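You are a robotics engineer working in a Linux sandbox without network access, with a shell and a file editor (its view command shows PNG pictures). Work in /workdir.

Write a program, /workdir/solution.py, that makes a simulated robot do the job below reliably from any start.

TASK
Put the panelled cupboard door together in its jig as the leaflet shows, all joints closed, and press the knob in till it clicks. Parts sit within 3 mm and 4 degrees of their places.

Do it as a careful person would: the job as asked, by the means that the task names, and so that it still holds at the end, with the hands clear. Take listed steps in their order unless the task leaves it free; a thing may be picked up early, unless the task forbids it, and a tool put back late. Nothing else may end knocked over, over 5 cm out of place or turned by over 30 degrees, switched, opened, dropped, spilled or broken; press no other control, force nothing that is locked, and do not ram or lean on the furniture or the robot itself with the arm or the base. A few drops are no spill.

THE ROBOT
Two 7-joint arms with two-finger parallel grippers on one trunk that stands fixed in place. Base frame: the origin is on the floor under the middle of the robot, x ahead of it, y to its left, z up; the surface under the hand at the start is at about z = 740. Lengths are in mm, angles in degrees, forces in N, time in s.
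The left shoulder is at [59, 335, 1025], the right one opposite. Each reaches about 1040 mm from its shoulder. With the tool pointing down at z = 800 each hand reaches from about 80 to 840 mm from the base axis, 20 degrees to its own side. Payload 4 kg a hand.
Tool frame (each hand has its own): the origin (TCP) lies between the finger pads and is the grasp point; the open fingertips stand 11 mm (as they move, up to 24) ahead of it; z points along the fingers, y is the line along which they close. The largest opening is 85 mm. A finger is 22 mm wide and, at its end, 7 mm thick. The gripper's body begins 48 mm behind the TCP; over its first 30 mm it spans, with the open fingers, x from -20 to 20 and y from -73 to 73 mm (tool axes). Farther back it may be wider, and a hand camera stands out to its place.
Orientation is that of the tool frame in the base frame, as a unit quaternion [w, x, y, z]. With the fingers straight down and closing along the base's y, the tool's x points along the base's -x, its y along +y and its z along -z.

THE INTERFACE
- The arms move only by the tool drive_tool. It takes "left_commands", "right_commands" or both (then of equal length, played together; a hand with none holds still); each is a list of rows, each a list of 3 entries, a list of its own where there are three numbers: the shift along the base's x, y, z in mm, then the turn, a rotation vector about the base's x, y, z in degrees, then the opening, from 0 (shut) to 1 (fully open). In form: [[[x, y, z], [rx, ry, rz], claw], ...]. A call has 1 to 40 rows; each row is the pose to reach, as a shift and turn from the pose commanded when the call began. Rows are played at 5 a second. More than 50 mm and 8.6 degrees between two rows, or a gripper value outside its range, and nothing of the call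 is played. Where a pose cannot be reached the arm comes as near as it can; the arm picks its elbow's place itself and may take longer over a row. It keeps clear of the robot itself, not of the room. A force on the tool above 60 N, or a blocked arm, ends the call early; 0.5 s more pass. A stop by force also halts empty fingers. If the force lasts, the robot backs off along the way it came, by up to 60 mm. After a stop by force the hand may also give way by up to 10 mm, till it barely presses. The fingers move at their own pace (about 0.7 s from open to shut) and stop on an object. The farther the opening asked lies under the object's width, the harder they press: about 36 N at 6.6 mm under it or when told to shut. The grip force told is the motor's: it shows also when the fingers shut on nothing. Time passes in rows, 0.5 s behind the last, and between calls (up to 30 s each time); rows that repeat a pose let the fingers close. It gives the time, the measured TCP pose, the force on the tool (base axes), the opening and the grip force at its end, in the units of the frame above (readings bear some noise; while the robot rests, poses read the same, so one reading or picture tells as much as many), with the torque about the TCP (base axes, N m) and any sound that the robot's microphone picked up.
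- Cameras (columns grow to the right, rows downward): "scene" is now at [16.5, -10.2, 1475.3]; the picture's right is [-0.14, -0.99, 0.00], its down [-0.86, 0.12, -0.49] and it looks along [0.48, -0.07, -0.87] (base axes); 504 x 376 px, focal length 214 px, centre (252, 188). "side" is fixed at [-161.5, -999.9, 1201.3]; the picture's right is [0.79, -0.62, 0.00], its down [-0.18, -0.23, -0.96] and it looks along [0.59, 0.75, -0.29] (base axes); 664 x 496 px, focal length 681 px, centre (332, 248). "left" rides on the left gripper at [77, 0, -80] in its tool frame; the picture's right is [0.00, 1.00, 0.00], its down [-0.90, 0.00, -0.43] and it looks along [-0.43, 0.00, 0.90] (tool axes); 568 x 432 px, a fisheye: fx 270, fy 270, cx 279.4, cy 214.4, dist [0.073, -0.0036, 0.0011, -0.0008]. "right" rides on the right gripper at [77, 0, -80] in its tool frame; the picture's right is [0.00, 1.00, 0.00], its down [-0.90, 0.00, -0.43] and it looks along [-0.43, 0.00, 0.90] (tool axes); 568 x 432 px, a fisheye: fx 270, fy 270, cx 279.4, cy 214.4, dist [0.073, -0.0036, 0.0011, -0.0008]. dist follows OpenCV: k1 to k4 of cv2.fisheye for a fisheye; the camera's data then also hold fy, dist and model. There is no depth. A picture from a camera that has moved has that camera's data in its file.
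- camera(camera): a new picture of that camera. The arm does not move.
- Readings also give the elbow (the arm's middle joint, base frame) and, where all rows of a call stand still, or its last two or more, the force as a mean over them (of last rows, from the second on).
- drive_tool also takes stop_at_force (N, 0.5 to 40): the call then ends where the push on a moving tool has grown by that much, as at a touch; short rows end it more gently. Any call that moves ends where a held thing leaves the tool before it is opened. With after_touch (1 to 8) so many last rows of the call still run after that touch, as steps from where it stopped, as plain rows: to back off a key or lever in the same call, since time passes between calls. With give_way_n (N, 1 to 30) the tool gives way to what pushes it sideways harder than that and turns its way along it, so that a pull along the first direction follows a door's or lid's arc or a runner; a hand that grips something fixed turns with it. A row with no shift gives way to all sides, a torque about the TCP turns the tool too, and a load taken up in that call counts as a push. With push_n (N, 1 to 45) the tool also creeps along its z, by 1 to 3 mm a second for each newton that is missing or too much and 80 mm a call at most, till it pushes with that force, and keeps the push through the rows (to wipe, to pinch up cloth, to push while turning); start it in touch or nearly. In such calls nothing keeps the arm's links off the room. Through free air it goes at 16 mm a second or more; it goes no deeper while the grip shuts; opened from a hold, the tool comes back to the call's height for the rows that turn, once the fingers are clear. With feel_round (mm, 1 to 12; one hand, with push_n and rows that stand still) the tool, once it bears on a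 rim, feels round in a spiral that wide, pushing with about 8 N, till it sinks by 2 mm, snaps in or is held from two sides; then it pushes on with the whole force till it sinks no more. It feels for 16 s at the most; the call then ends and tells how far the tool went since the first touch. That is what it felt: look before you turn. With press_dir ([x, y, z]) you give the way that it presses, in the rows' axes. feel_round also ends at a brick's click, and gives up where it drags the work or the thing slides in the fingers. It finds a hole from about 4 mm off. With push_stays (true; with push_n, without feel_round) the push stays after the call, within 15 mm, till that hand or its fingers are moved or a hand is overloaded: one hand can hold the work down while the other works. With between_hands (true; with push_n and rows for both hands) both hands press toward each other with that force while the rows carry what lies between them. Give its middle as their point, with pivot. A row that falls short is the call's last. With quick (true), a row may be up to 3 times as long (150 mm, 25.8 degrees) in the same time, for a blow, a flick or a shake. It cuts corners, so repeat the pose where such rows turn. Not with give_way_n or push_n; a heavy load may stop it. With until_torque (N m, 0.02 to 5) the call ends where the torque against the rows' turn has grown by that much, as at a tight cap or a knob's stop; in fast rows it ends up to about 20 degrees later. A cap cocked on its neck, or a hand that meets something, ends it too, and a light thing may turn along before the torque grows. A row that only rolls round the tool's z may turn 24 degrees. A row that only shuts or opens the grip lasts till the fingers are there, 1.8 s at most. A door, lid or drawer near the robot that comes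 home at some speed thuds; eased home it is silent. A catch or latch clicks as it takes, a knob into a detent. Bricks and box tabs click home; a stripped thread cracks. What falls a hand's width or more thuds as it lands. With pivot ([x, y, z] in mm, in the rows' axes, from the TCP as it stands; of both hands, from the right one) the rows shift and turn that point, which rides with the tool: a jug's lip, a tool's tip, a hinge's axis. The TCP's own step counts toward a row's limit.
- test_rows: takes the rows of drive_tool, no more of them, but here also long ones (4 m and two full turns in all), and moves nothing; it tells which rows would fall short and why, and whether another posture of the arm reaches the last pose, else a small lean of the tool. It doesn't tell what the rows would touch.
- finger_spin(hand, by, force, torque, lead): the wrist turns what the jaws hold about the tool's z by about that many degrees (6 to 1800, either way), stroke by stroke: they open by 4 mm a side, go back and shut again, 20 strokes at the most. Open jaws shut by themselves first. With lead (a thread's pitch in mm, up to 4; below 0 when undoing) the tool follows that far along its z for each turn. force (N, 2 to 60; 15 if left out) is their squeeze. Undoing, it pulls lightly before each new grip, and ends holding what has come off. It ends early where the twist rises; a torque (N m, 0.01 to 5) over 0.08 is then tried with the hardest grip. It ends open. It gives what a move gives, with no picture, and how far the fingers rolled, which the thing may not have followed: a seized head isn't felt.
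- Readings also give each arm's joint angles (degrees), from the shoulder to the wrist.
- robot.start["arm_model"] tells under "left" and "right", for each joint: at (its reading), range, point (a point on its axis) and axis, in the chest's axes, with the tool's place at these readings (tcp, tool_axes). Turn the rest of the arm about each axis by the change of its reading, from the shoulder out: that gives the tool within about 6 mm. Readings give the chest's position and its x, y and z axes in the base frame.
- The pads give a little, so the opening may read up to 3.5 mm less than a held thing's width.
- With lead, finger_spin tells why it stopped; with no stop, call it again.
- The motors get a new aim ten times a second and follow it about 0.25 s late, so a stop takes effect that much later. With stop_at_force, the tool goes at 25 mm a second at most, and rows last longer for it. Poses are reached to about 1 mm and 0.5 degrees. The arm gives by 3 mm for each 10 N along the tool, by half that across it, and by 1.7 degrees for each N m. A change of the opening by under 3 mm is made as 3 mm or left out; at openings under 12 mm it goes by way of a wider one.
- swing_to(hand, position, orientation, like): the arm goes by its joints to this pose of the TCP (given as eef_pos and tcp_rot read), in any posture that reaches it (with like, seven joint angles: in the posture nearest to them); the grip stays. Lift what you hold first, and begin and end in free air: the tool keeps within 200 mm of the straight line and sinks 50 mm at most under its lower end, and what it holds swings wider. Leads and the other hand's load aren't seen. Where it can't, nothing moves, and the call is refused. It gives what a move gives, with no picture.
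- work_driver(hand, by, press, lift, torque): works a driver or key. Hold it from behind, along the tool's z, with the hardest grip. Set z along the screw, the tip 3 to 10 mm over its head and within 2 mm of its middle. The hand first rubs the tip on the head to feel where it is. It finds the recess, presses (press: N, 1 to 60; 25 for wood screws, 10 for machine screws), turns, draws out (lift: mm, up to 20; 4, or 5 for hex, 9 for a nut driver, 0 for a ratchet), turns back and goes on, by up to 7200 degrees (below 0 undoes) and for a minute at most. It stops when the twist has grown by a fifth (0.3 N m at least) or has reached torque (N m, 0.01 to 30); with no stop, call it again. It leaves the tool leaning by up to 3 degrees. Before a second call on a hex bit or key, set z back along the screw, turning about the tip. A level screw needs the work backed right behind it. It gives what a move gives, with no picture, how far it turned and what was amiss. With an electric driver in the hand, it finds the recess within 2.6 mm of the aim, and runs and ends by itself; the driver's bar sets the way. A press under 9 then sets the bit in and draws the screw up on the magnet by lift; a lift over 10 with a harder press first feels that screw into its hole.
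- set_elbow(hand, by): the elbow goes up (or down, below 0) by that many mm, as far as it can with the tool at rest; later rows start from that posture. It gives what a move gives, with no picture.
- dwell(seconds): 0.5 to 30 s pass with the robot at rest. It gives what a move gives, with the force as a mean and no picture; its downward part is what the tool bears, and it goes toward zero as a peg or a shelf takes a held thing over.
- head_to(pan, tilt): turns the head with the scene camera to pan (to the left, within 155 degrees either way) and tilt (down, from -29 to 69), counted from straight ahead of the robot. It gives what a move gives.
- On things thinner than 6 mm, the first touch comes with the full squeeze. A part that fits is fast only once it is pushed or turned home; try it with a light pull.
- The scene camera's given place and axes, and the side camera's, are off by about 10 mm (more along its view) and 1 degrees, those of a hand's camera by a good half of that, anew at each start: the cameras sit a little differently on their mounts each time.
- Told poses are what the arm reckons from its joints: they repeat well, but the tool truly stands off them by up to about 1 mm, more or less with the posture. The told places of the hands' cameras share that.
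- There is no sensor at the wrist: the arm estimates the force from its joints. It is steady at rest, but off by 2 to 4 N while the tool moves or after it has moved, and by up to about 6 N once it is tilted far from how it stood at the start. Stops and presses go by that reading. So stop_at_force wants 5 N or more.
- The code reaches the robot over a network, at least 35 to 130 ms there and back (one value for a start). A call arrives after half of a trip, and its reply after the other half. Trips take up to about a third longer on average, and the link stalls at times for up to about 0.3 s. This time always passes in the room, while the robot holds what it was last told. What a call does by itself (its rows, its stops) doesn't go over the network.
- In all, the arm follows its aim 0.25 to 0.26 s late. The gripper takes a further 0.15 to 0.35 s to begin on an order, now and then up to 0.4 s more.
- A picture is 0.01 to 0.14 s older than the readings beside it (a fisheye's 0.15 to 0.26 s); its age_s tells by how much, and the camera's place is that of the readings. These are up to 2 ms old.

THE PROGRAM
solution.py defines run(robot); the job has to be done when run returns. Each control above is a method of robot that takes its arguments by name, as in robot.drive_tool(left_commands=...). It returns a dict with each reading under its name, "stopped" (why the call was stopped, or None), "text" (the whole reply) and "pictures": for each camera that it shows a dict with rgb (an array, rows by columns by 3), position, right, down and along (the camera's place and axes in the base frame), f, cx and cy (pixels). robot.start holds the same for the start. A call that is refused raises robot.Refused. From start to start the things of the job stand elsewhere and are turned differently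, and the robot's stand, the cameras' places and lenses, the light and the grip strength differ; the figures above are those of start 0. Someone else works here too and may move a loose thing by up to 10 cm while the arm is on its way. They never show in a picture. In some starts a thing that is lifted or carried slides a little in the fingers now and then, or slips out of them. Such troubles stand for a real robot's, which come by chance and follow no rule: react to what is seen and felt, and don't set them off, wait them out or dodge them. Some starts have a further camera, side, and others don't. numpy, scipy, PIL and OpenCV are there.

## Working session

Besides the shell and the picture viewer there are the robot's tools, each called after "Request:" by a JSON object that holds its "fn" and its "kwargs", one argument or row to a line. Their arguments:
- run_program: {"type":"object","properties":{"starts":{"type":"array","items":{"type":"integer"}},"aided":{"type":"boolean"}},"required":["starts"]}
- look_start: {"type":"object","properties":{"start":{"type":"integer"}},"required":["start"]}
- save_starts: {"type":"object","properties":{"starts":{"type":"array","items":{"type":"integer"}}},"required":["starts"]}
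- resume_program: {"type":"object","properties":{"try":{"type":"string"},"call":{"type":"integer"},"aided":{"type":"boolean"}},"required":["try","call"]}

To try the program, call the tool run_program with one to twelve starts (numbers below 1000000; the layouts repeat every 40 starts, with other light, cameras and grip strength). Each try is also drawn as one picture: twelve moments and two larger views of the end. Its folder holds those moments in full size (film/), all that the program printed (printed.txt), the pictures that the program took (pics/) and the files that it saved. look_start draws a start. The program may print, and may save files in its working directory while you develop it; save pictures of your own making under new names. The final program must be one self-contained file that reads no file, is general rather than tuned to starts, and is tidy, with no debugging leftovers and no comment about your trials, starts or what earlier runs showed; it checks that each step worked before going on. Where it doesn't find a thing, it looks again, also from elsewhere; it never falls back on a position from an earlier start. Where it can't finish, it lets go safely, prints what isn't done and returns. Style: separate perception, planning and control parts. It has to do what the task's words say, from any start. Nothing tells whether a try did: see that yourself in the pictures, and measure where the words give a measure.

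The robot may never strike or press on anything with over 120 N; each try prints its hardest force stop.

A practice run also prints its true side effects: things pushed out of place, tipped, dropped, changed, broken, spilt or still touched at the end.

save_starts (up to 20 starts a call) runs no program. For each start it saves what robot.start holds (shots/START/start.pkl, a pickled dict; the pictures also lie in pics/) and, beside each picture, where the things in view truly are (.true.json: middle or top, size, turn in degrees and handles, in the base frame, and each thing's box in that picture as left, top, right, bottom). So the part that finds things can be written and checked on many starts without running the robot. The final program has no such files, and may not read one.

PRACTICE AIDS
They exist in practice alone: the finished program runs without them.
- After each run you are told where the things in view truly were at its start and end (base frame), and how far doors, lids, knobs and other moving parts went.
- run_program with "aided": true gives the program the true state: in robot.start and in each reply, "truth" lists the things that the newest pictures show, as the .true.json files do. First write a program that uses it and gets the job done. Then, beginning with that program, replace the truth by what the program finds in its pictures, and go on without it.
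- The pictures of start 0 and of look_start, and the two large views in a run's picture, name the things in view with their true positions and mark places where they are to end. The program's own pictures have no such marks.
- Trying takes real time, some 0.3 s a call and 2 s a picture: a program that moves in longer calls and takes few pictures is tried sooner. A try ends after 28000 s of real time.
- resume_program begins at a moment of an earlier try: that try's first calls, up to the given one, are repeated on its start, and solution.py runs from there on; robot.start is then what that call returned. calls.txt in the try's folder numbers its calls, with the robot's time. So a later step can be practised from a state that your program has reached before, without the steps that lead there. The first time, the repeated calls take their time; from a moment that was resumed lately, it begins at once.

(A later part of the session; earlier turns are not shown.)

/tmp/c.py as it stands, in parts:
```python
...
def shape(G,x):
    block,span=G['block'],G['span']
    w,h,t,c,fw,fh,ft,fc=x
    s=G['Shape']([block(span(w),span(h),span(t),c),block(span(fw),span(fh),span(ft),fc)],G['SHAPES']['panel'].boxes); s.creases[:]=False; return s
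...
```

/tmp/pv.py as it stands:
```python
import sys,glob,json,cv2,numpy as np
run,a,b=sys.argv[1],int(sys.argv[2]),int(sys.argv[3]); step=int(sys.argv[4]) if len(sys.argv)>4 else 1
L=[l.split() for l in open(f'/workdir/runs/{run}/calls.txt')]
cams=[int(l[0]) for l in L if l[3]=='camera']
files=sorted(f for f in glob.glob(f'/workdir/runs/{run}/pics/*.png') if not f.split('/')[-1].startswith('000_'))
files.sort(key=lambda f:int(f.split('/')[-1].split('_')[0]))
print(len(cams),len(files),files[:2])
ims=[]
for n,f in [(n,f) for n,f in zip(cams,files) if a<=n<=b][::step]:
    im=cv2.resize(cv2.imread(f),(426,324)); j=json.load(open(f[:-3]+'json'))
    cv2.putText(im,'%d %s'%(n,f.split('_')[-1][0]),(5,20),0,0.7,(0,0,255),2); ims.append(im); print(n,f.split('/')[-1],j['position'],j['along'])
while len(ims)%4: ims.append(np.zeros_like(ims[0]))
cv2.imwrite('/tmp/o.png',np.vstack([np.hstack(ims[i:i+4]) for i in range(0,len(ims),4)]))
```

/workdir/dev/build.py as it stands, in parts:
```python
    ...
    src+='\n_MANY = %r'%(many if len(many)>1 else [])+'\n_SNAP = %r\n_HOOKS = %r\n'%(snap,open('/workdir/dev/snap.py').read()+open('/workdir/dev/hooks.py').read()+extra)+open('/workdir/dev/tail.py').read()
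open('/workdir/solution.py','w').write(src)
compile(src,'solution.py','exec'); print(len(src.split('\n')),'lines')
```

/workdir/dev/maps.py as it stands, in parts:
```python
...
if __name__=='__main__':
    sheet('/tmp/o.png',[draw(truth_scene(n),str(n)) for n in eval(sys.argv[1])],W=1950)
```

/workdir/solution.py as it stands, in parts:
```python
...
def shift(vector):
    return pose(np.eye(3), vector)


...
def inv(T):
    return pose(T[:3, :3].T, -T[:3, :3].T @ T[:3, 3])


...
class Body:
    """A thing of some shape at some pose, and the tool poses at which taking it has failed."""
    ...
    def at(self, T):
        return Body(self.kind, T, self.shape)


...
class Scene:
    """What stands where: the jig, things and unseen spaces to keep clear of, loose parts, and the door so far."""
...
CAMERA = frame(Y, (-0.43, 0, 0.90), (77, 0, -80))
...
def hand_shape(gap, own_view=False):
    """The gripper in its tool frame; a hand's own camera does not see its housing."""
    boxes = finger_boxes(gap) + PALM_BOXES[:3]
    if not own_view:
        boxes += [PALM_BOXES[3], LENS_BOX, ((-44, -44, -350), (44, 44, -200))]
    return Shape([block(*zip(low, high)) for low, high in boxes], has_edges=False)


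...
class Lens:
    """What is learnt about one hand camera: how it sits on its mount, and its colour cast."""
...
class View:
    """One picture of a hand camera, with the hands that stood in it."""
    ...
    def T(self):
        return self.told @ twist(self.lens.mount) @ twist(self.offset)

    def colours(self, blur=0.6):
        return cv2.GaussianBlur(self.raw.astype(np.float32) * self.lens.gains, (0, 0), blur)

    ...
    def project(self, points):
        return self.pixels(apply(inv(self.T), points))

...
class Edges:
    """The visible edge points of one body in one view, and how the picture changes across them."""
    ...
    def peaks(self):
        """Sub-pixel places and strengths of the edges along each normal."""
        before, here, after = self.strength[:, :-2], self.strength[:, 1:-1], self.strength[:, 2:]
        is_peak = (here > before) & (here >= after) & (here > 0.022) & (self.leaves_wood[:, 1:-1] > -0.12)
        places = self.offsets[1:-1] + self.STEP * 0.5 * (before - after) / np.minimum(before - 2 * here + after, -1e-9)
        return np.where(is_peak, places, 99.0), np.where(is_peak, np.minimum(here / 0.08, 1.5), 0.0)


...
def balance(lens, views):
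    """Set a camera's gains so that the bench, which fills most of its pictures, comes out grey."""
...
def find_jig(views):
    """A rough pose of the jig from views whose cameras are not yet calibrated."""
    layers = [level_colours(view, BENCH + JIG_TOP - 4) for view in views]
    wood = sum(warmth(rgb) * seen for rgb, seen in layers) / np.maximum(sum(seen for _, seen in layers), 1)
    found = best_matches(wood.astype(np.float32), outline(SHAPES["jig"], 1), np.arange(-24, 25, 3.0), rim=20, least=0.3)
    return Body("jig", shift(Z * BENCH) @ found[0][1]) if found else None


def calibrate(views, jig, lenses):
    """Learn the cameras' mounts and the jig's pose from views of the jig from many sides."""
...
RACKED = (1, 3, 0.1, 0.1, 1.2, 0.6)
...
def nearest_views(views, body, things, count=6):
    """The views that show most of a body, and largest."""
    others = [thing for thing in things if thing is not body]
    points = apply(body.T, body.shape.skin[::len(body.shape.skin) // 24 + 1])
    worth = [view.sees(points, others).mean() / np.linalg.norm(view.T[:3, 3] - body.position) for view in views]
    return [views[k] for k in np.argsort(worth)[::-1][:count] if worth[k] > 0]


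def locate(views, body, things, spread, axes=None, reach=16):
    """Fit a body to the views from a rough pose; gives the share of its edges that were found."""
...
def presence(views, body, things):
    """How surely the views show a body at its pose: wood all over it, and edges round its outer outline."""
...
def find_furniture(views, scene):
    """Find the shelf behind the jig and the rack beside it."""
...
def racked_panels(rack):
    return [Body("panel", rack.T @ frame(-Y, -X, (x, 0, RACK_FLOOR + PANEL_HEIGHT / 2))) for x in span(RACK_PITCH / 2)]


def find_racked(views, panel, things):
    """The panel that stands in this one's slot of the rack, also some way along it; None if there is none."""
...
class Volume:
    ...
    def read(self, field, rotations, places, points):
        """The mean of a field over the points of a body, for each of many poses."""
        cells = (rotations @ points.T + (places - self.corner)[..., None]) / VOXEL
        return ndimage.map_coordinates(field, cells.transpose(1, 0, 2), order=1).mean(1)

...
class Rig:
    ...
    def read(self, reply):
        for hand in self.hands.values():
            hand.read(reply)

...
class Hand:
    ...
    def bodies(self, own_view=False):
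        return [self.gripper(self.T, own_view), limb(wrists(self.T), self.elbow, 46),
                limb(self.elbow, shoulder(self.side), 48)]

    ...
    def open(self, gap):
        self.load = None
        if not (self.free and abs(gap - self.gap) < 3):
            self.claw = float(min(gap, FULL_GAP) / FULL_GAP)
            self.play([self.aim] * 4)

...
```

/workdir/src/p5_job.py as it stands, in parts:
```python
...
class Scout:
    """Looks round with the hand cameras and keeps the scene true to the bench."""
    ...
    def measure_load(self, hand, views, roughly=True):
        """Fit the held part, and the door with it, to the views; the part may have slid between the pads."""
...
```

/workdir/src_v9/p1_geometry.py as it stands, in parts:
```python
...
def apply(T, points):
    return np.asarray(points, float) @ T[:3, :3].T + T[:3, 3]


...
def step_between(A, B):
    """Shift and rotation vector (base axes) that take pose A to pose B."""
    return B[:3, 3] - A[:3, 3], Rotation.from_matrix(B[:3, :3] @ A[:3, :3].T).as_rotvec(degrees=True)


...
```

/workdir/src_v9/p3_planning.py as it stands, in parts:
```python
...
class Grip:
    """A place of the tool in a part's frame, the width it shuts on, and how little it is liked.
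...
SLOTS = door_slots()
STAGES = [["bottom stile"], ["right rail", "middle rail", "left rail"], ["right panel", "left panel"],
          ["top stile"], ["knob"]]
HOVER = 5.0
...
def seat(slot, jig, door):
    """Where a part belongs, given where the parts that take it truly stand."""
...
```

```bash
cd /workdir; cat > dev/frompics.py <<'EOF'
"""Views from a run's pics folder (no tape needed)."""
import glob,json,os,cv2
exec(compile(open(os.environ.get('SOL','/workdir/solution.py')).read().split('\n_MANY')[0],'sol','exec'))
np.set_printoptions(precision=2,suppress=True,linewidth=170)
def load(run,a=0,b=10**9,lenses=None,gap=85):
    lenses=lenses or {'left':Lens(),'right':Lens()}
    cams=[int(l.split()[0]) for l in open(f'/workdir/runs/{run}/calls.txt') if l.split()[3]=='camera']
    files=sorted((f for f in glob.glob(f'/workdir/runs/{run}/pics/*.png') if not f.split('/')[-1].startswith('000_')),key=lambda f:int(f.split('/')[-1].split('_')[0]))
    out=[]
    for n,f in zip(cams,files):
        if a<=n<=b:
            j=json.load(open(f[:-3]+'json')); j['rgb']=cv2.imread(f)[...,::-1].copy(); side=f.split('_')[-1][:-4]
            v=View(j,lenses[side],[]); v.hands=[Body('hand',v.told@inv(CAMERA),hand_shape(gap,True))]; v.n,v.side=n,side; out.append(v)
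    return out,lenses
def bearings(run):
    views,lenses=load(run,0,130); views=views[:18]; sc=Scene()
    for l in lenses.values(): balance(l,[v for v in views[:8] if v.lens is l])
    jig=find_jig(views[:8]); m=calibrate(views[8:]+nearest_views(views[:8],jig,[],4),jig,list(lenses.values())); sc.jig=jig
    find_furniture(views,sc)
    return sc,views,lenses,m
def show(views,bodies,things,name='/tmp/o.png',half=90,zoom=2.4):
    ims=[]
    for v in views:
        im=cv2.resize(np.clip(v.raw[...,::-1],0,255).astype(np.uint8),None,fx=zoom,fy=zoom,interpolation=cv2.INTER_CUBIC)
        for b in bodies:
            e=Edges(v,v.colours(),b,things,4)
            if len(e.points):
                ok=np.abs(e.peaks()[0]).min(1)<1.3
                for p,o in zip(e.pixels,ok): cv2.circle(im,tuple(int(x) for x in (p+0.5)*zoom),1,(0,160,0) if o else (0,0,255),-1)
        c=(v.project(bodies[0].position)*zoom).astype(int); h=int(half*zoom); im=np.pad(im,((h,h),(h,h),(0,0)))
        c=np.clip(c,0,np.array(im.shape[1::-1])-2*h-1); im=im[c[1]:c[1]+2*h,c[0]:c[0]+2*h].copy(); cv2.putText(im,'%d %s'%(v.n,v.side[0]),(5,20),0,0.7,(255,0,0),2); ims.append(im)
    while len(ims)%3: ims.append(np.zeros_like(ims[0]))
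    cv2.imwrite(name,np.vstack([np.hstack(ims[i:i+3]) for i in range(0,len(ims),3)]))
EOF
cat > /tmp/f1.py <<'EOF'
exec(open('/workdir/dev/frompics.py').read())
sc,views,lenses,m=bearings('036_start214'); print(m,sc.jig.position,sc.rack and sc.rack.position,[l.gains for l in lenses.values()],[l.mount for l in lenses.values()])
more,_=load('036_start214',69,245,lenses)
for vs in (views,views+more):
  sc.loose=[]
  for place in racked_panels(sc.rack)[::-1]:
    things=sc.things()
    gs=[place.at(place.T@shift(a*X)) for a in (0,-14,14,-28,28)]
    for g in gs: mm=locate(vs,g,things,RACKED); print('  ',g.position,g.T[:3,1],'%.2f %.2f'%(mm,presence(vs,g,things)),[v.n for v in nearest_views(vs,g,things)])
    p=find_racked(vs,place,things); print(p and p.position); sc.loose+=[p] if p else []
    if p is None: show(nearest_views(vs,gs[0],things),[gs[0]],things)
EOF
python /tmp/f1.py
```

```text
0.9137438241392866 [668.27  10.53 740.  ] [ 697.89 -264.41  740.  ] [array([0.95, 0.97, 1.08], dtype=float32), array([0.98, 0.97, 1.06], dtype=float32)] [array([ 4.22, -9.84,  6.2 ,  0.  ,  0.26, -0.37]), array([ 0.16,  1.75,  8.76, -0.41, -0.37,  0.64])]
   [ 733.03 -264.39  808.47] [0. 0. 1.] 0.64 0.74 [20, 23, 73, 68, 53, 49]
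   [ 732.89 -263.97  808.47] [0. 0. 1.] 0.61 0.75 [20, 23, 73, 68, 53, 49]
   [ 732.73 -264.49  808.44] [0. 0. 1.] 0.63 0.75 [20, 23, 73, 68, 53, 49]
   [ 733.57 -242.81  808.46] [-0.01 -0.    1.  ] 0.38 0.33 [20, 23, 73, 49, 68, 43]
   [ 732.45 -290.85  808.45] [-0.  0.  1.] 0.45 0.29 [20, 23, 73, 26, 53, 68]
[ 733.03 -264.39  808.47]
   [ 662.38 -263.2   808.44] [-0. -0.  1.] 0.59 0.38 [20, 73, 23, 26, 68, 43]
   [ 661.59 -252.76  808.45] [-0.02 -0.    1.  ] 0.46 0.29 [20, 23, 73, 68, 26, 43]
   [ 662.6  -265.98  808.45] [0. 0. 1.] 0.56 0.33 [20, 73, 23, 26, 68, 43]
   [ 661.86 -242.87  808.47] [-0.01 -0.    1.  ] 0.41 0.26 [20, 23, 73, 68, 43, 49]
   [ 661.34 -295.8   808.47] [-0.02 -0.    1.  ] 0.39 0.21 [20, 73, 23, 26, 68, 29]
None
   [ 732.84 -264.67  808.53] [ 0. -0.  1.] 0.67 0.36 [227, 207, 200, 215, 197, 20]
   [ 732.96 -249.29  808.5 ] [-0. -0.  1.] 0.46 0.17 [207, 227, 200, 215, 197, 20]
   [ 733.09 -281.    808.5 ] [-0. -0.  1.] 0.48 0.25 [227, 200, 207, 215, 197, 142]
   [ 732.94 -239.36  808.5 ] [ 0. -0.  1.] 0.43 0.12 [207, 227, 200, 215, 197, 20]
   [ 733.06 -285.76  808.5 ] [-0. -0.  1.] 0.46 0.27 [227, 200, 215, 207, 197, 142]
None
   [ 662.99 -264.48  808.5 ] [0. 0. 1.] 0.69 0.62 [207, 227, 106, 187, 197, 103]
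   [ 663.14 -247.34  808.48] [-0. -0.  1.] 0.38 0.25 [207, 227, 106, 20, 187, 103]
   [ 665.37 -281.24  808.48] [ 0.06 -0.    1.  ] 0.52 0.53 [207, 227, 200, 106, 87, 197]
   [ 663.02 -247.29  808.48] [-0. -0.  1.] 0.40 0.26 [207, 227, 106, 20, 187, 103]
   [ 665.4  -289.01  808.48] [0.06 0.   1.  ] 0.46 0.35 [227, 207, 200, 87, 106, 91]
[ 662.99 -264.5   808.5 ]
```

View /tmp/o.png

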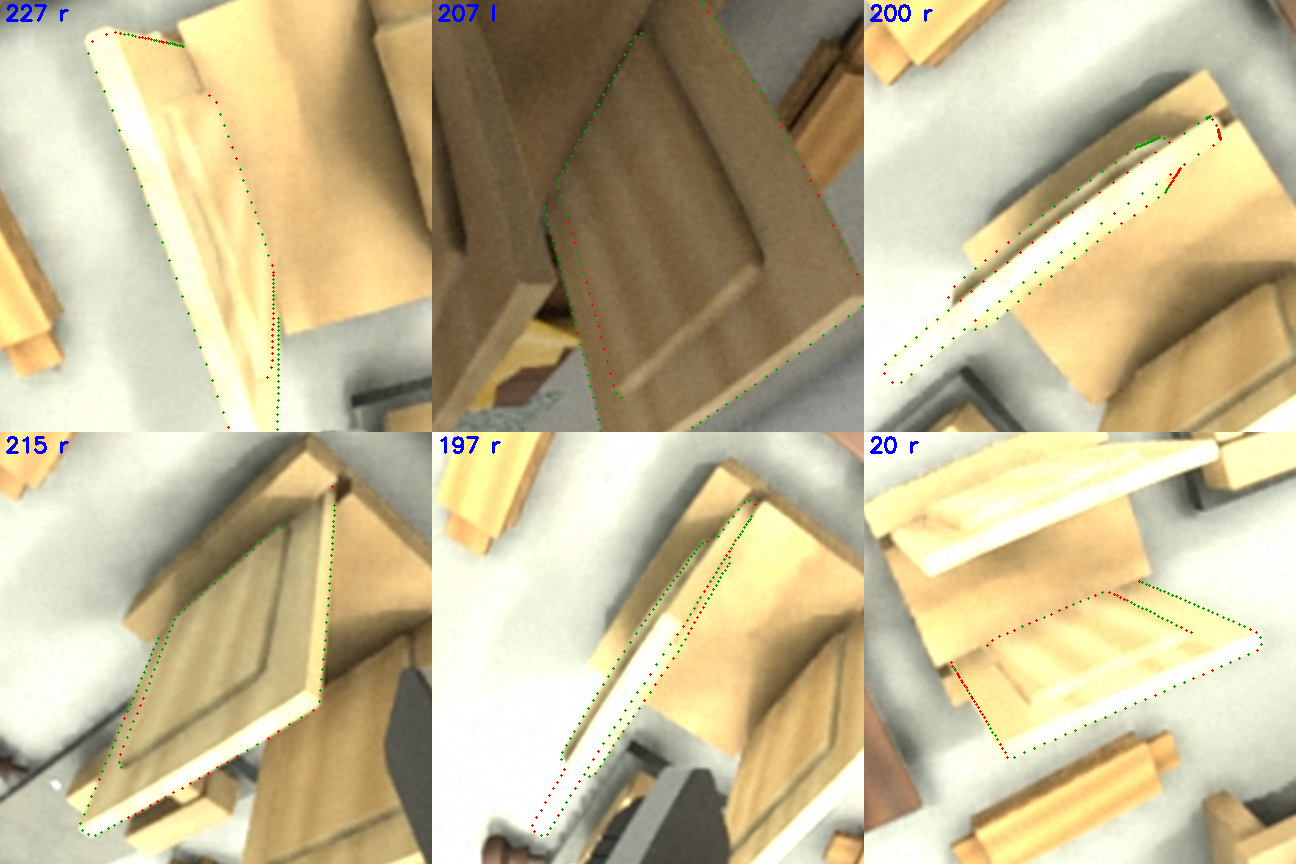

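```bash
cd /workdir; python - <<'EOF'
import glob,cv2,numpy as np
seen={}
for d in sorted(glob.glob('runs/*_start*'))+sorted(glob.glob('shots/*')):
    s=d.split('start')[-1].split('/')[-1]
    if s in seen: continue
    r=[]
    for side in ('left','right'):
        f=glob.glob(d+f'/pics/000_{side}.png')
        if f:
            im=cv2.imread(f[0])[20:220,120:450]; r.append(((im.max(2)>=250).mean(),np.median(im.mean(2))))
    if len(r)==2: seen[s]=(d,r)
A=np.array([r for d,r in seen.values()]); print(len(A),'median grey pct',np.percentile(A[:,:,1],[0,5,25,50,75,95,100]))
for s,(d,r) in sorted(seen.items(),key=lambda x:-max(x[1][1][0][1],x[1][1][1][1]))[:16]: print(d,np.round(r,2).tolist())
print()
for s,(d,r) in sorted(seen.items(),key=lambda x:min(x[1][1][0][1],x[1][1][1][1]))[:6]: print(d,np.round(r,2).tolist())
for s in ('229','232','223','220'): print(s,np.round(seen[s][1],2).tolist())
EOF
python - <<'EOF'
for run in ('036_start229','036_start232'):
    L=[l.split() for l in open(f'/workdir/runs/{run}/calls.txt')]
    s=run
    for l in L[:1200]:
        n=int(l[0])
        if n%100==1: s+='\n%4d: '%(n)
        s+={'swing_to':'S','dwell':'.','camera':'C','test_rows':'t','drive_tool':'D'}[l[3]]
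    print(s)
EOF
```

```text
119 median grey pct [ 65.          80.75        95.83333333 106.33333333 117.25
 134.1        242.66666667]
runs/036_start214 [[0.0, 127.33], [0.61, 242.67]]
runs/036_start217 [[0.0, 113.0], [0.0, 147.67]]
shots/36 [[0.0, 114.0], [0.0, 146.33]]
runs/022_start68 [[0.0, 140.33], [0.0, 142.67]]
runs/036_start205 [[0.0, 133.33], [0.0, 138.67]]
runs/022_start73 [[0.0, 138.0], [0.0, 137.67]]
runs/036_start211 [[0.0, 102.67], [0.0, 137.5]]
shots/14 [[0.0, 137.0], [0.0, 118.0]]
runs/036_start232 [[0.0, 108.33], [0.0, 134.67]]
shots/7 [[0.0, 126.33], [0.0, 134.67]]
shots/34 [[0.0, 134.0], [0.0, 124.67]]
shots/9 [[0.0, 103.33], [0.0, 134.0]]
runs/021_start54 [[0.0, 130.33], [0.0, 131.33]]
runs/022_start71 [[0.0, 114.33], [0.0, 130.67]]
runs/021_start50 [[0.0, 89.67], [0.0, 130.33]]
runs/022_start70 [[0.0, 129.0], [0.0, 119.0]]

runs/036_start235 [[0.0, 65.0], [0.0, 89.0]]
runs/021_start56 [[0.0, 71.67], [0.0, 67.0]]
shots/15 [[0.0, 71.33], [0.0, 115.0]]
runs/036_start226 [[0.0, 74.0], [0.0, 97.33]]
runs/035_start176 [[0.0, 75.67], [0.0, 92.33]]
runs/022_start66 [[0.0, 79.33], [0.0, 76.33]]
229 [[0.0, 101.67], [0.0, 83.67]]
232 [[0.0, 108.33], [0.0, 134.67]]
223 [[0.0, 105.67], [0.0, 117.67]]
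220 [[0.0, 118.33], [0.0, 109.0]]
036_start229
   1: SS.CS.CS.CS.CSS.CS.CS.CS.CS.CSS.CS.CSSS.CSS.CSSS.CS.CStD.CtDSStD.CS.CtDSSSSS.CSS.CSSStD.CSStD.CtDSS.
 101: CDSt.CDDDDDDSS.CtDDStD.CCDDDDDSStD.CDS.CD.CCDDDDD.CCDDDDDD.CCDtDSSSSSt.CDDDDDtDStDDDD.CDSSSSt.CDDDDD
 201: tDSSSStD.CDSSStD.CD.CCDDDDDD.CCtDDSSSSt.CDDDDDtDSSSStDSStD.CDSStD.CD.CCDDDDDD.CCDSSSt.CDDDDDtDSSSSSS
 301: tD.CSSS.CD.CCDDDDD.CCtDDSSSSSSt.CDDDDDSStD.CSStD.CD.CCDDDDDD.CCD.CCDDDDDD.CCD.CCDDDDDDD.CCD.CCD.CCDD
 401: DDtDSSSStDSS.CS.CS.CS.CSDS.CS.CS.CS.CSS.CSSStD.CSStD.CtDSStD.CtDStD.CtDStD.CtDStD.CtDStDSSSStD.CStD.
 501: CtDStD.CtDSStD.CtDSSS.CSStD.CtDStD.CtDSSSStDStD.CtDSStD.CStD.CtDSSSStD.CtDStD.CtDStD.CtDSStDStD.CtDS
 601: SSSStD.CtDSSSStD.CtDStD.CtDStD.CtDStD.CtDSS.CS.CStD.CStD.CtDSS.CS.CtDSS.CS.CS.CSS.CS.CS.CDSStD.CDDDD
 701: DtDSSStDtDSSSStDDDDD.CSDSS.CS.CS.CS.CSS.CS.CS.CS.CS.CSSS.CS.CS.CS.CS.CSSS.CStD.CSStDS.CSSSSStD.CtDSS
 801: SStD.CtDSStD.CtDSSSSSSSS.CStD.CtDS.CSS.CSS.CSS.CS.CSSSSS.CS.CStD.CtDSSSS.CS.CS.CSSS.CS.CSSSS.CSSSSS.
 901: CSSSSStD.CtDSS.CSStD.CSSSStD.CtDSS.CtDSS.CSSSSSStD.CS.CS.CS.CS.CS.CS.CSS.CS.CS.CSSSStD.CtDS.CSSS.CDS
1001: SSSt.CDDDDDtDSSStD.CSSStD.CD.CCDDDDD.CCtDDtDSStD.CtDSSSSDSSSS.CS.CS.CS.CSDS.CS.CS.CS.CSSStD.CSSStD.C
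1101: tDStD.CtDStD.CtDS.CStDStD.CtDSSS.CStD.CtDSStD.CtDSSS.CSStD.CtDSSS.CStD.CtDSSStD.CtDSStD.CtDSStD.CtDS
036_start232
   1: SS.CS.CS.CS.CSS.CS.CS.CS.CS.CSS.CS.CSSS.CSS.CSSS.CS.CSSSStD.CtDSSStD.CtDSStD.CtDSSSSSS.CSSSSS.CS.CDS
 101: St.CDDDDDSSSS.CDSSSStD.CCDDDDDStD.CDS.CD.CCDDDDD.CCDtDSSSSSSSt.CDDDDDtDSStD.CDSSStD.CD.CCDDDDDD.CCtD
 201: DSSSt.CDDDDDSS.DtDSStDSS.CS.CS.CS.CSDS.CS.CS.CS.CDSt.CDDDDDSSSStD.CSSStD.CD.CCDDDDDD.CCtDDSStDSSSSt.
 301: CDDDDDtDSSStD.CDSSStD.CD.CCDDDDDD.CCtDDSSt.CDDDDDtDSSStD.CDSStD.CD.CCDDDDD.CCtDDSt.CDDDDDtDSSSStD.CS
 401: StD.CD.CCDDDDDD.CCD.CCDDDDDD.CCDDDDDD.CCDDDDDD.CCDDDDDD.CCDDDDD.CCDDDDDDDtDSStDDSSSS.CS.CS.CS.CSS.CS
 501: .CS.CS.CDSSSStDDDDSSSStD.CDDDDDtD.DSSSSDSSSS.CS.CS.CS.CSDS.CS.CS.CS.CSStD.CtDDSSSStD.CDDDDDtD.DStDDS
 601: SSS.CS.CS.CS.CSS.CS.CS.CS.CStD.CtDDSSSSStD.CDDDDDtDSS.CDSStD.CCDDDDDSStD.CDSS.CD.CCDDDDD.CCtDDSSSt.C
 701: DDDDDSSSSSSStDDDD.CtDDSt.CDDDDDStD.CSSStD.CD.CCtDStD.CtDDStDDDDD.DDDDDDDDDDDDDDDDDDD.CCtDDSS.CtDDS.C
 801: SSSS
```

```bash
cd /workdir; python /tmp/pv.py 036_start232 395 470 | cut -c1-100
```

```text
137 137 ['/workdir/runs/036_start232/pics/005_left.png', '/workdir/runs/036_start232/pics/009_left.p
399 446_right.png [617.9, -38.6, 1082.7] [0.0033, 0.7586, -0.6515]
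405 452_left.png [520.1, 196.1, 988.8] [0.6224, -0.601, -0.5014]
408 455_right.png [617.5, -38.5, 1062.8] [0.0032, 0.7585, -0.6516]
409 456_left.png [520.2, 195.9, 988.7] [0.6222, -0.6012, -0.5015]
417 464_right.png [616.8, -39.7, 1060.7] [0.0072, 0.7629, -0.6465]
418 465_left.png [520.2, 195.9, 988.7] [0.6222, -0.6012, -0.5014]
421 468_right.png [616.1, -40.0, 1067.9] [0.0136, 0.7678, -0.6405]
422 469_left.png [520.2, 195.9, 988.7] [0.6222, -0.6012, -0.5015]
430 478_right.png [616.7, -40.0, 1067.6] [0.0137, 0.7663, -0.6424]
431 479_left.png [520.2, 195.9, 988.7] [0.6222, -0.6012, -0.5014]
439 487_right.png [615.9, -39.6, 1066.7] [0.0204, 0.7761, -0.6302]
440 488_left.png [520.2, 195.9, 988.7] [0.6222, -0.6012, -0.5014]
448 497_right.png [614.1, -40.8, 1065.1] [0.0354, 0.7807, -0.624]
449 498_left.png [520.2, 195.9, 988.7] [0.6222, -0.6012, -0.5014]
457 506_right.png [615.1, -41.4, 1064.4] [0.0288, 0.7847, -0.6192]
458 507_left.png [520.2, 195.9, 988.7] [0.6222, -0.6012, -0.5014]
465 514_right.png [614.4, -42.3, 1063.0] [0.0325, 0.795, -0.6058]
466 515_left.png [520.2, 195.9, 988.7] [0.6222, -0.6012, -0.5014]
```

View /tmp/o.png

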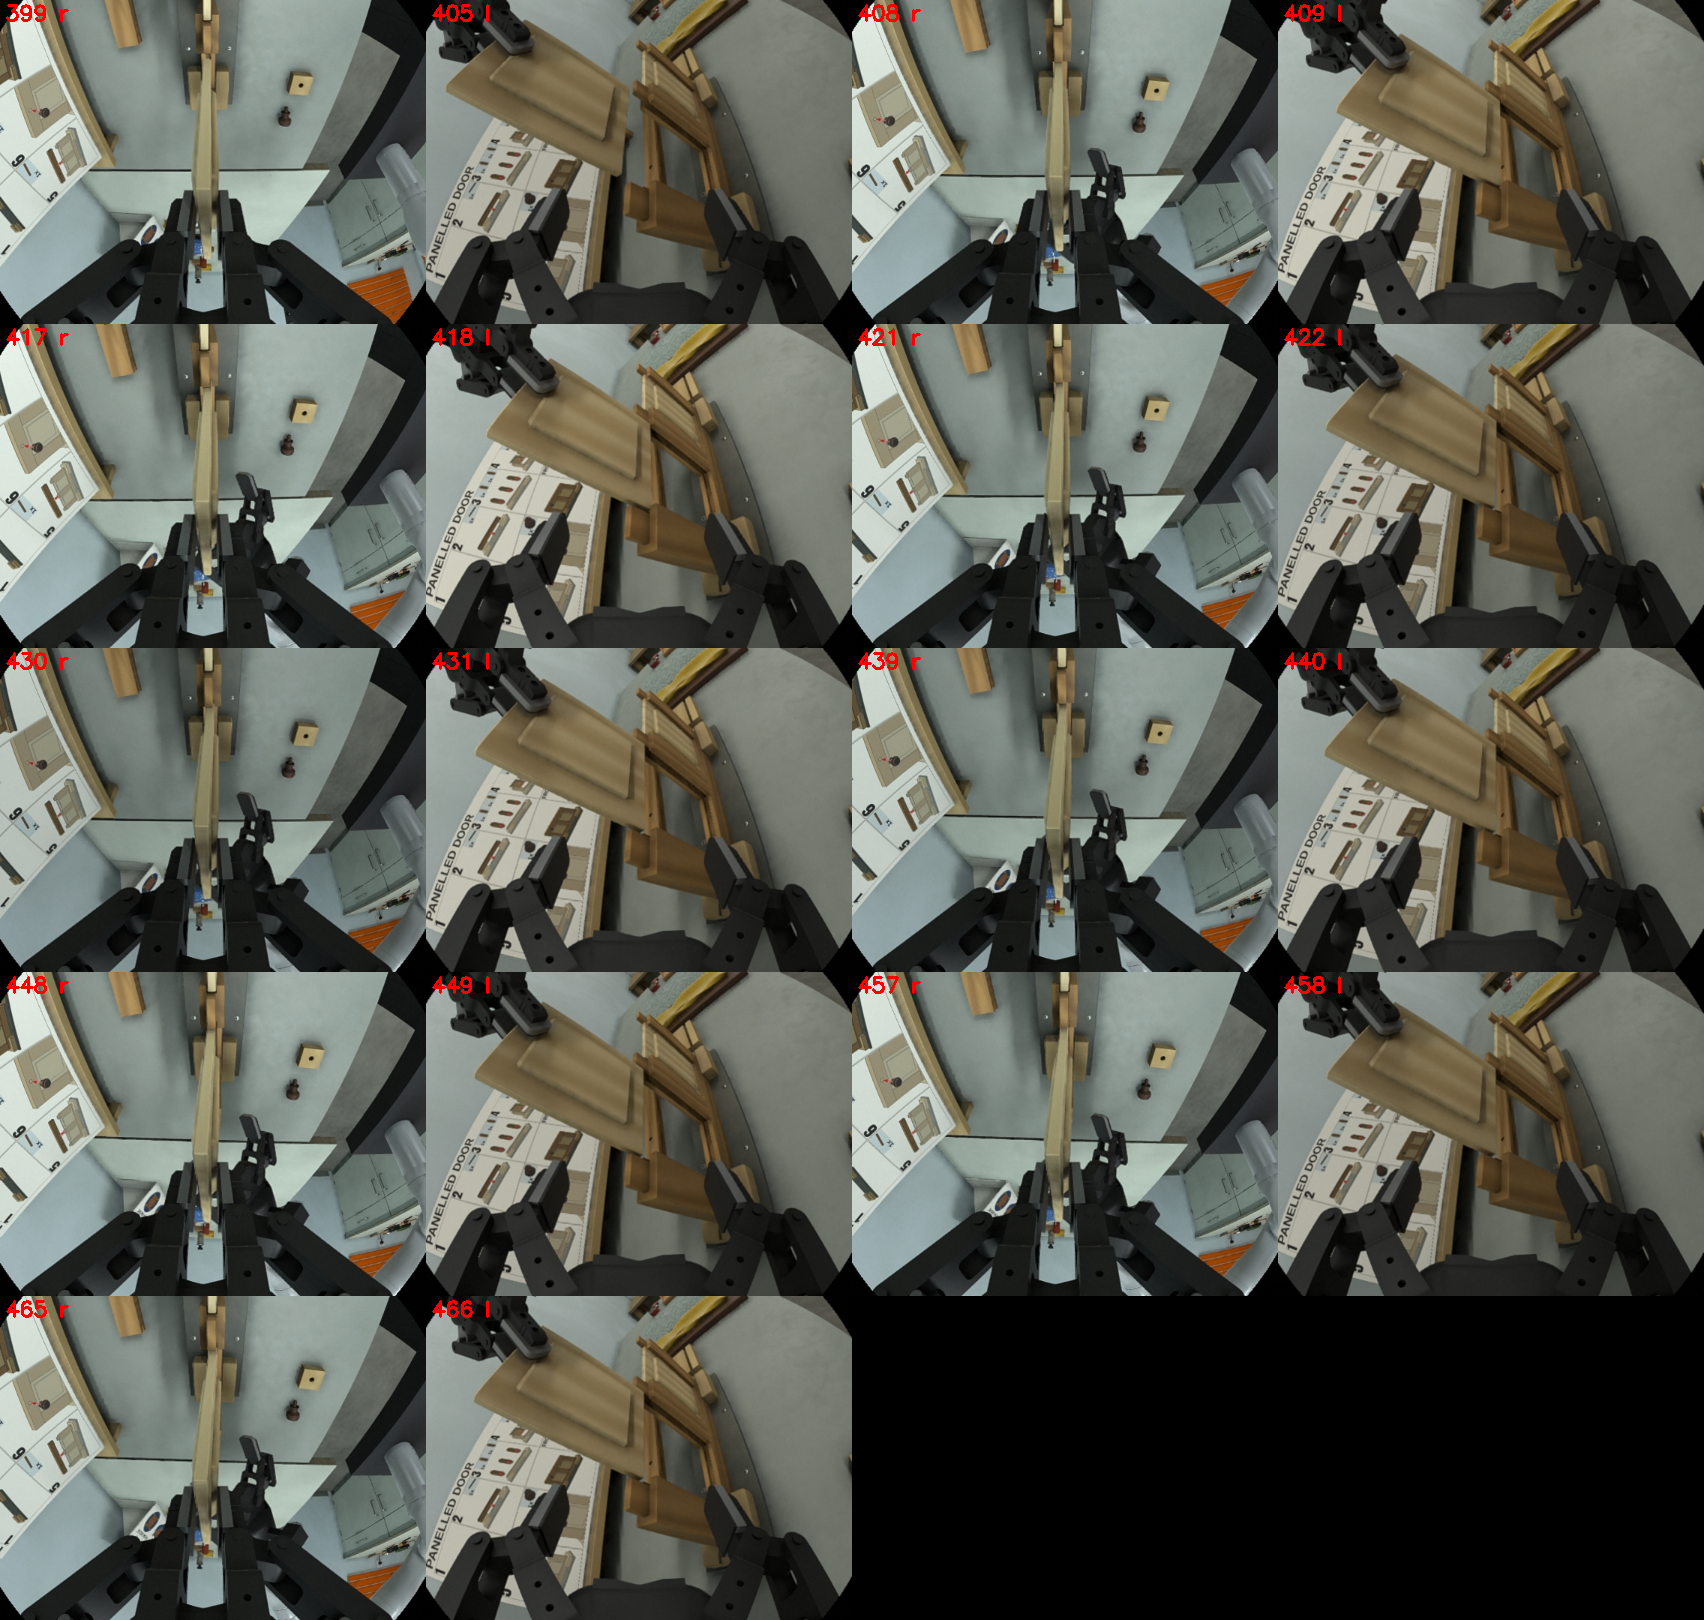

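```bash
cd /workdir; cat > /tmp/f2.py <<'EOF'
import sys
exec(open('/workdir/dev/frompics.py').read())
run=sys.argv[1]; pairs=eval(sys.argv[2]); name=sys.argv[3]
sc,views,lenses,m=bearings(run); print(m,sc.jig.position,[l.mount for l in lenses.values()])
for n in ['bottom stile']+STAGES[1]+sys.argv[4:]: sc.door[n]=Body(SLOTS[n].kind,sc.jig.T@SLOTS[n].T)
slot=SLOTS[name]; goal=sc.jig.T@slot.T
part=Body('panel',shift(Z*(slot.travel+HOVER))@goal); sc.loose=[part]
held=None; out=[]
for a,b in pairs:
    r,=load(run,a,a,lenses,14)[0]; l,=load(run,b,b,lenses,85)[0]
    r.hands,l.hands=r.hands+[Body('hand',l.hands[0].T,hand_shape(85))],l.hands+[Body('hand',r.hands[0].T,hand_shape(14))]
    tool=r.hands[0].T
    if held is None: held=inv(tool)@part.T
    part.T=tool@held
    class H: pass
    h=H(); h.load,h.T,h.held=part,tool,held; h.grip=Grip(None,14,0)
    s=Scout(None,sc,None); fr=[]
    f0=fit
    def fit(v,f,*a,**k): fr[:]=f; return f0(v,f,*a,**k)
    try: s.measure_load(h,[r,l])
    except Trouble as e: print(e)
    fit=f0; held=h.held
    st=seat(slot,sc.jig,sc.door)
    print(a,'panel-seat',*step_between(st,part.T),'foot',apply(part.T,(0,-60,0))-apply(st,(0,-60,0)),'match %.2f'%fr[0].match,[round(f.match,2) for f in fr[1:]],'cam',r.offset,l.offset)
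    print('     seat-nominal',*step_between(goal,st),[ (apply(sc.door[n].T,(63*np.sign(sc.door[n].T[2,0]),0,0))-apply(sc.jig.T@SLOTS[n].T,(63*np.sign(sc.door[n].T[2,0]),0,0)))[:2] for n in STAGES[1]])
    if len(out)<3:
        show([r,l],[part]+list(sc.door.values()),sc.things(),'/tmp/o%d.png'%len(out),half=130,zoom=2.4); out.append(cv2.imread('/tmp/o%d.png'%len(out))[:,:1248])
cv2.imwrite('/tmp/o.png',np.vstack(out[:2]))
EOF
python /tmp/f2.py 036_start232 "[(408,409),(417,418),(421,422),(430,431),(439,440),(448,449),(457,458),(465,466)]" "left panel" "right panel"; sed -n 406,472p runs/036_start232/calls.txt | awk '{printf "%s %s %s; ", $1,$2,substr($4,1,2)}'
```

```text
0.935624633377541 [619.03   9.37 740.  ] [array([-0.85,  5.39, -3.24, -0.19,  0.33, -0.29]), array([ 3.37, -1.69, -0.28, -0.25, -0.19,  0.26])]
408 panel-seat [ -0.41   0.27 131.77] [-0.42 -0.13  0.06] foot [ -0.28  -0.17 131.77] match 0.75 [0.95, 0.9, 0.97, 0.83, 0.9, 0.73] cam [-1.09  0.29 -0.16 -0.02  0.05 -0.12] [ 0.13 -0.29 -0.81 -0.08  0.07  0.02]
     seat-nominal [-0.31 -0.12  0.  ] [ 0.    0.   -0.29] [array([-0.39, -0.02]), array([-0.65, -0.56]), array([0.02, 0.32])]
417 panel-seat [ -0.54  -0.07 130.76] [-0.25  0.91 -0.37] foot [ -1.49  -0.33 130.76] match 0.72 [0.94, 0.89, 0.96, 0.85, 0.92, 0.73] cam [-0.78  0.14  0.01 -0.04  0.01 -0.18] [ 0.07 -0.18 -1.01 -0.06  0.07  0.06]
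     seat-nominal [-0.85 -0.22  0.  ] [-0.    0.   -0.15] [array([-0.61, -0.03]), array([-1.03, -0.58]), array([-0.68,  0.14])]
421 panel-seat [ -0.23  -0.07 138.47] [ 0.13  0.31 -0.44] foot [ -0.55   0.07 138.47] match 0.70 [0.94, 0.88, 0.96, 0.84, 0.87, 0.72] cam [-1.    0.18 -0.18 -0.02  0.05 -0.14] [ 0.24 -0.25 -1.08 -0.07  0.04  0.08]
     seat-nominal [-0.85 -0.23  0.  ] [-0.    0.   -0.14] [array([-0.63, -0.03]), array([-1.01, -0.6 ]), array([-0.69,  0.13])]
430 panel-seat [ -0.01  -0.41 137.8 ] [-0.67  0.47 -0.11] foot [ -0.5   -1.11 137.81] match 0.72 [0.94, 0.95, 0.96, 0.84, 0.89, 0.73] cam [-0.85  0.17  0.06 -0.02  0.02 -0.17] [ 0.2  -0.26 -0.98 -0.07  0.05  0.08]
     seat-nominal [-0.91 -0.28  0.  ] [-0.    0.   -0.16] [array([-0.68, -0.02]), array([-1.09, -0.5 ]), array([-0.73, -0.07])]
439 panel-seat [ -0.04   0.79 138.94] [-0.28  0.67 -0.  ] foot [ -0.74   0.49 138.94] match 0.71 [0.94, 0.92, 0.96, 0.86, 0.9, 0.71] cam [-0.72  0.31  0.02 -0.05 -0.01 -0.18] [ 0.26 -0.4  -0.92 -0.09  0.04  0.09]
     seat-nominal [-0.91 -0.16  0.  ] [-0.    0.   -0.19] [array([-0.62, -0.02]), array([-1.13, -0.44]), array([-0.69,  0.12])]
448 panel-seat [ -0.05  -0.09 138.45] [-0.2  -0.13 -0.26] foot [  0.09  -0.31 138.45] match 0.69 [0.93, 0.92, 0.98, 0.88, 0.87, 0.69] cam [-0.82  0.18 -0.14 -0.02  0.03 -0.13] [ 0.21 -0.25 -0.98 -0.07  0.05  0.06]
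     seat-nominal [-0.82 -0.17  0.  ] [-0.    0.    0.02] [array([-0.65, -0.  ]), array([-0.8 , -0.46]), array([-0.84,  0.12])]
457 panel-seat [ -0.16  -0.27 138.19] [-0.75  0.07  0.07] foot [ -0.23  -1.05 138.2 ] match 0.72 [0.94, 0.93, 0.96, 0.85, 0.88, 0.74] cam [-0.95  0.14 -0.08 -0.02  0.03 -0.12] [ 0.24 -0.22 -0.87 -0.08  0.06  0.05]
     seat-nominal [-0.9  -0.18  0.  ] [-0.    0.   -0.07] [array([-0.52, -0.  ]), array([-0.98, -0.74]), array([-0.82,  0.38])]
465 panel-seat [ -0.62  -0.03 138.88] [-0.38  0.44 -0.  ] foot [ -1.07  -0.43 138.88] match 0.70 [0.94, 0.92, 0.97, 0.84, 0.81, 0.73] cam [-0.78  0.07 -0.1  -0.03  0.02 -0.15] [ 0.19 -0.23 -1.05 -0.07  0.05  0.08]
     seat-nominal [-0.74 -0.22  0.  ] [-0.    0.   -0.18] [array([-0.65, -0.01]), array([-0.95, -0.54]), array([-0.54,  0.11])]
406 683.8 dr; 407 684.9 dw; 408 684.9 ca; 409 685.0 ca; 410 686.4 dr; 411 687.1 dr; 412 694.0 dr; 413 695.7 dr; 414 697.2 dr; 415 698.0 dr; 416 699.0 dw; 417 699.1 ca; 418 699.1 ca; 419 701.1 dr; 420 702.1 dw; 421 702.2 ca; 422 702.2 ca; 423 703.8 dr; 424 704.5 dr; 425 711.8 dr; 426 713.5 dr; 427 715.1 dr; 428 715.8 dr; 429 716.9 dw; 430 716.9 ca; 431 717.0 ca; 432 719.0 dr; 433 719.8 dr; 434 727.1 dr; 435 728.8 dr; 436 730.5 dr; 437 731.3 dr; 438 732.3 dw; 439 732.4 ca; 440 732.5 ca; 441 734.5 dr; 442 735.3 dr; 443 742.5 dr; 444 744.3 dr; 445 746.0 dr; 446 746.7 dr; 447 747.8 dw; 448 747.8 ca; 449 747.9 ca; 450 750.0 dr; 451 750.7 dr; 452 758.0 dr; 453 759.7 dr; 454 761.2 dr; 455 762.0 dr; 456 763.1 dw; 457 763.1 ca; 458 763.2 ca; 459 765.2 dr; 460 772.4 dr; 461 774.2 dr; 462 775.7 dr; 463 776.5 dr; 464 777.5 dw; 465 777.6 ca; 466 777.6 ca; 467 779.6 dr; 468 786.9 dr; 469 788.5 dr; 470 790.1 dr; 471 797.5 dr; 472 799.2 dr; 
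```

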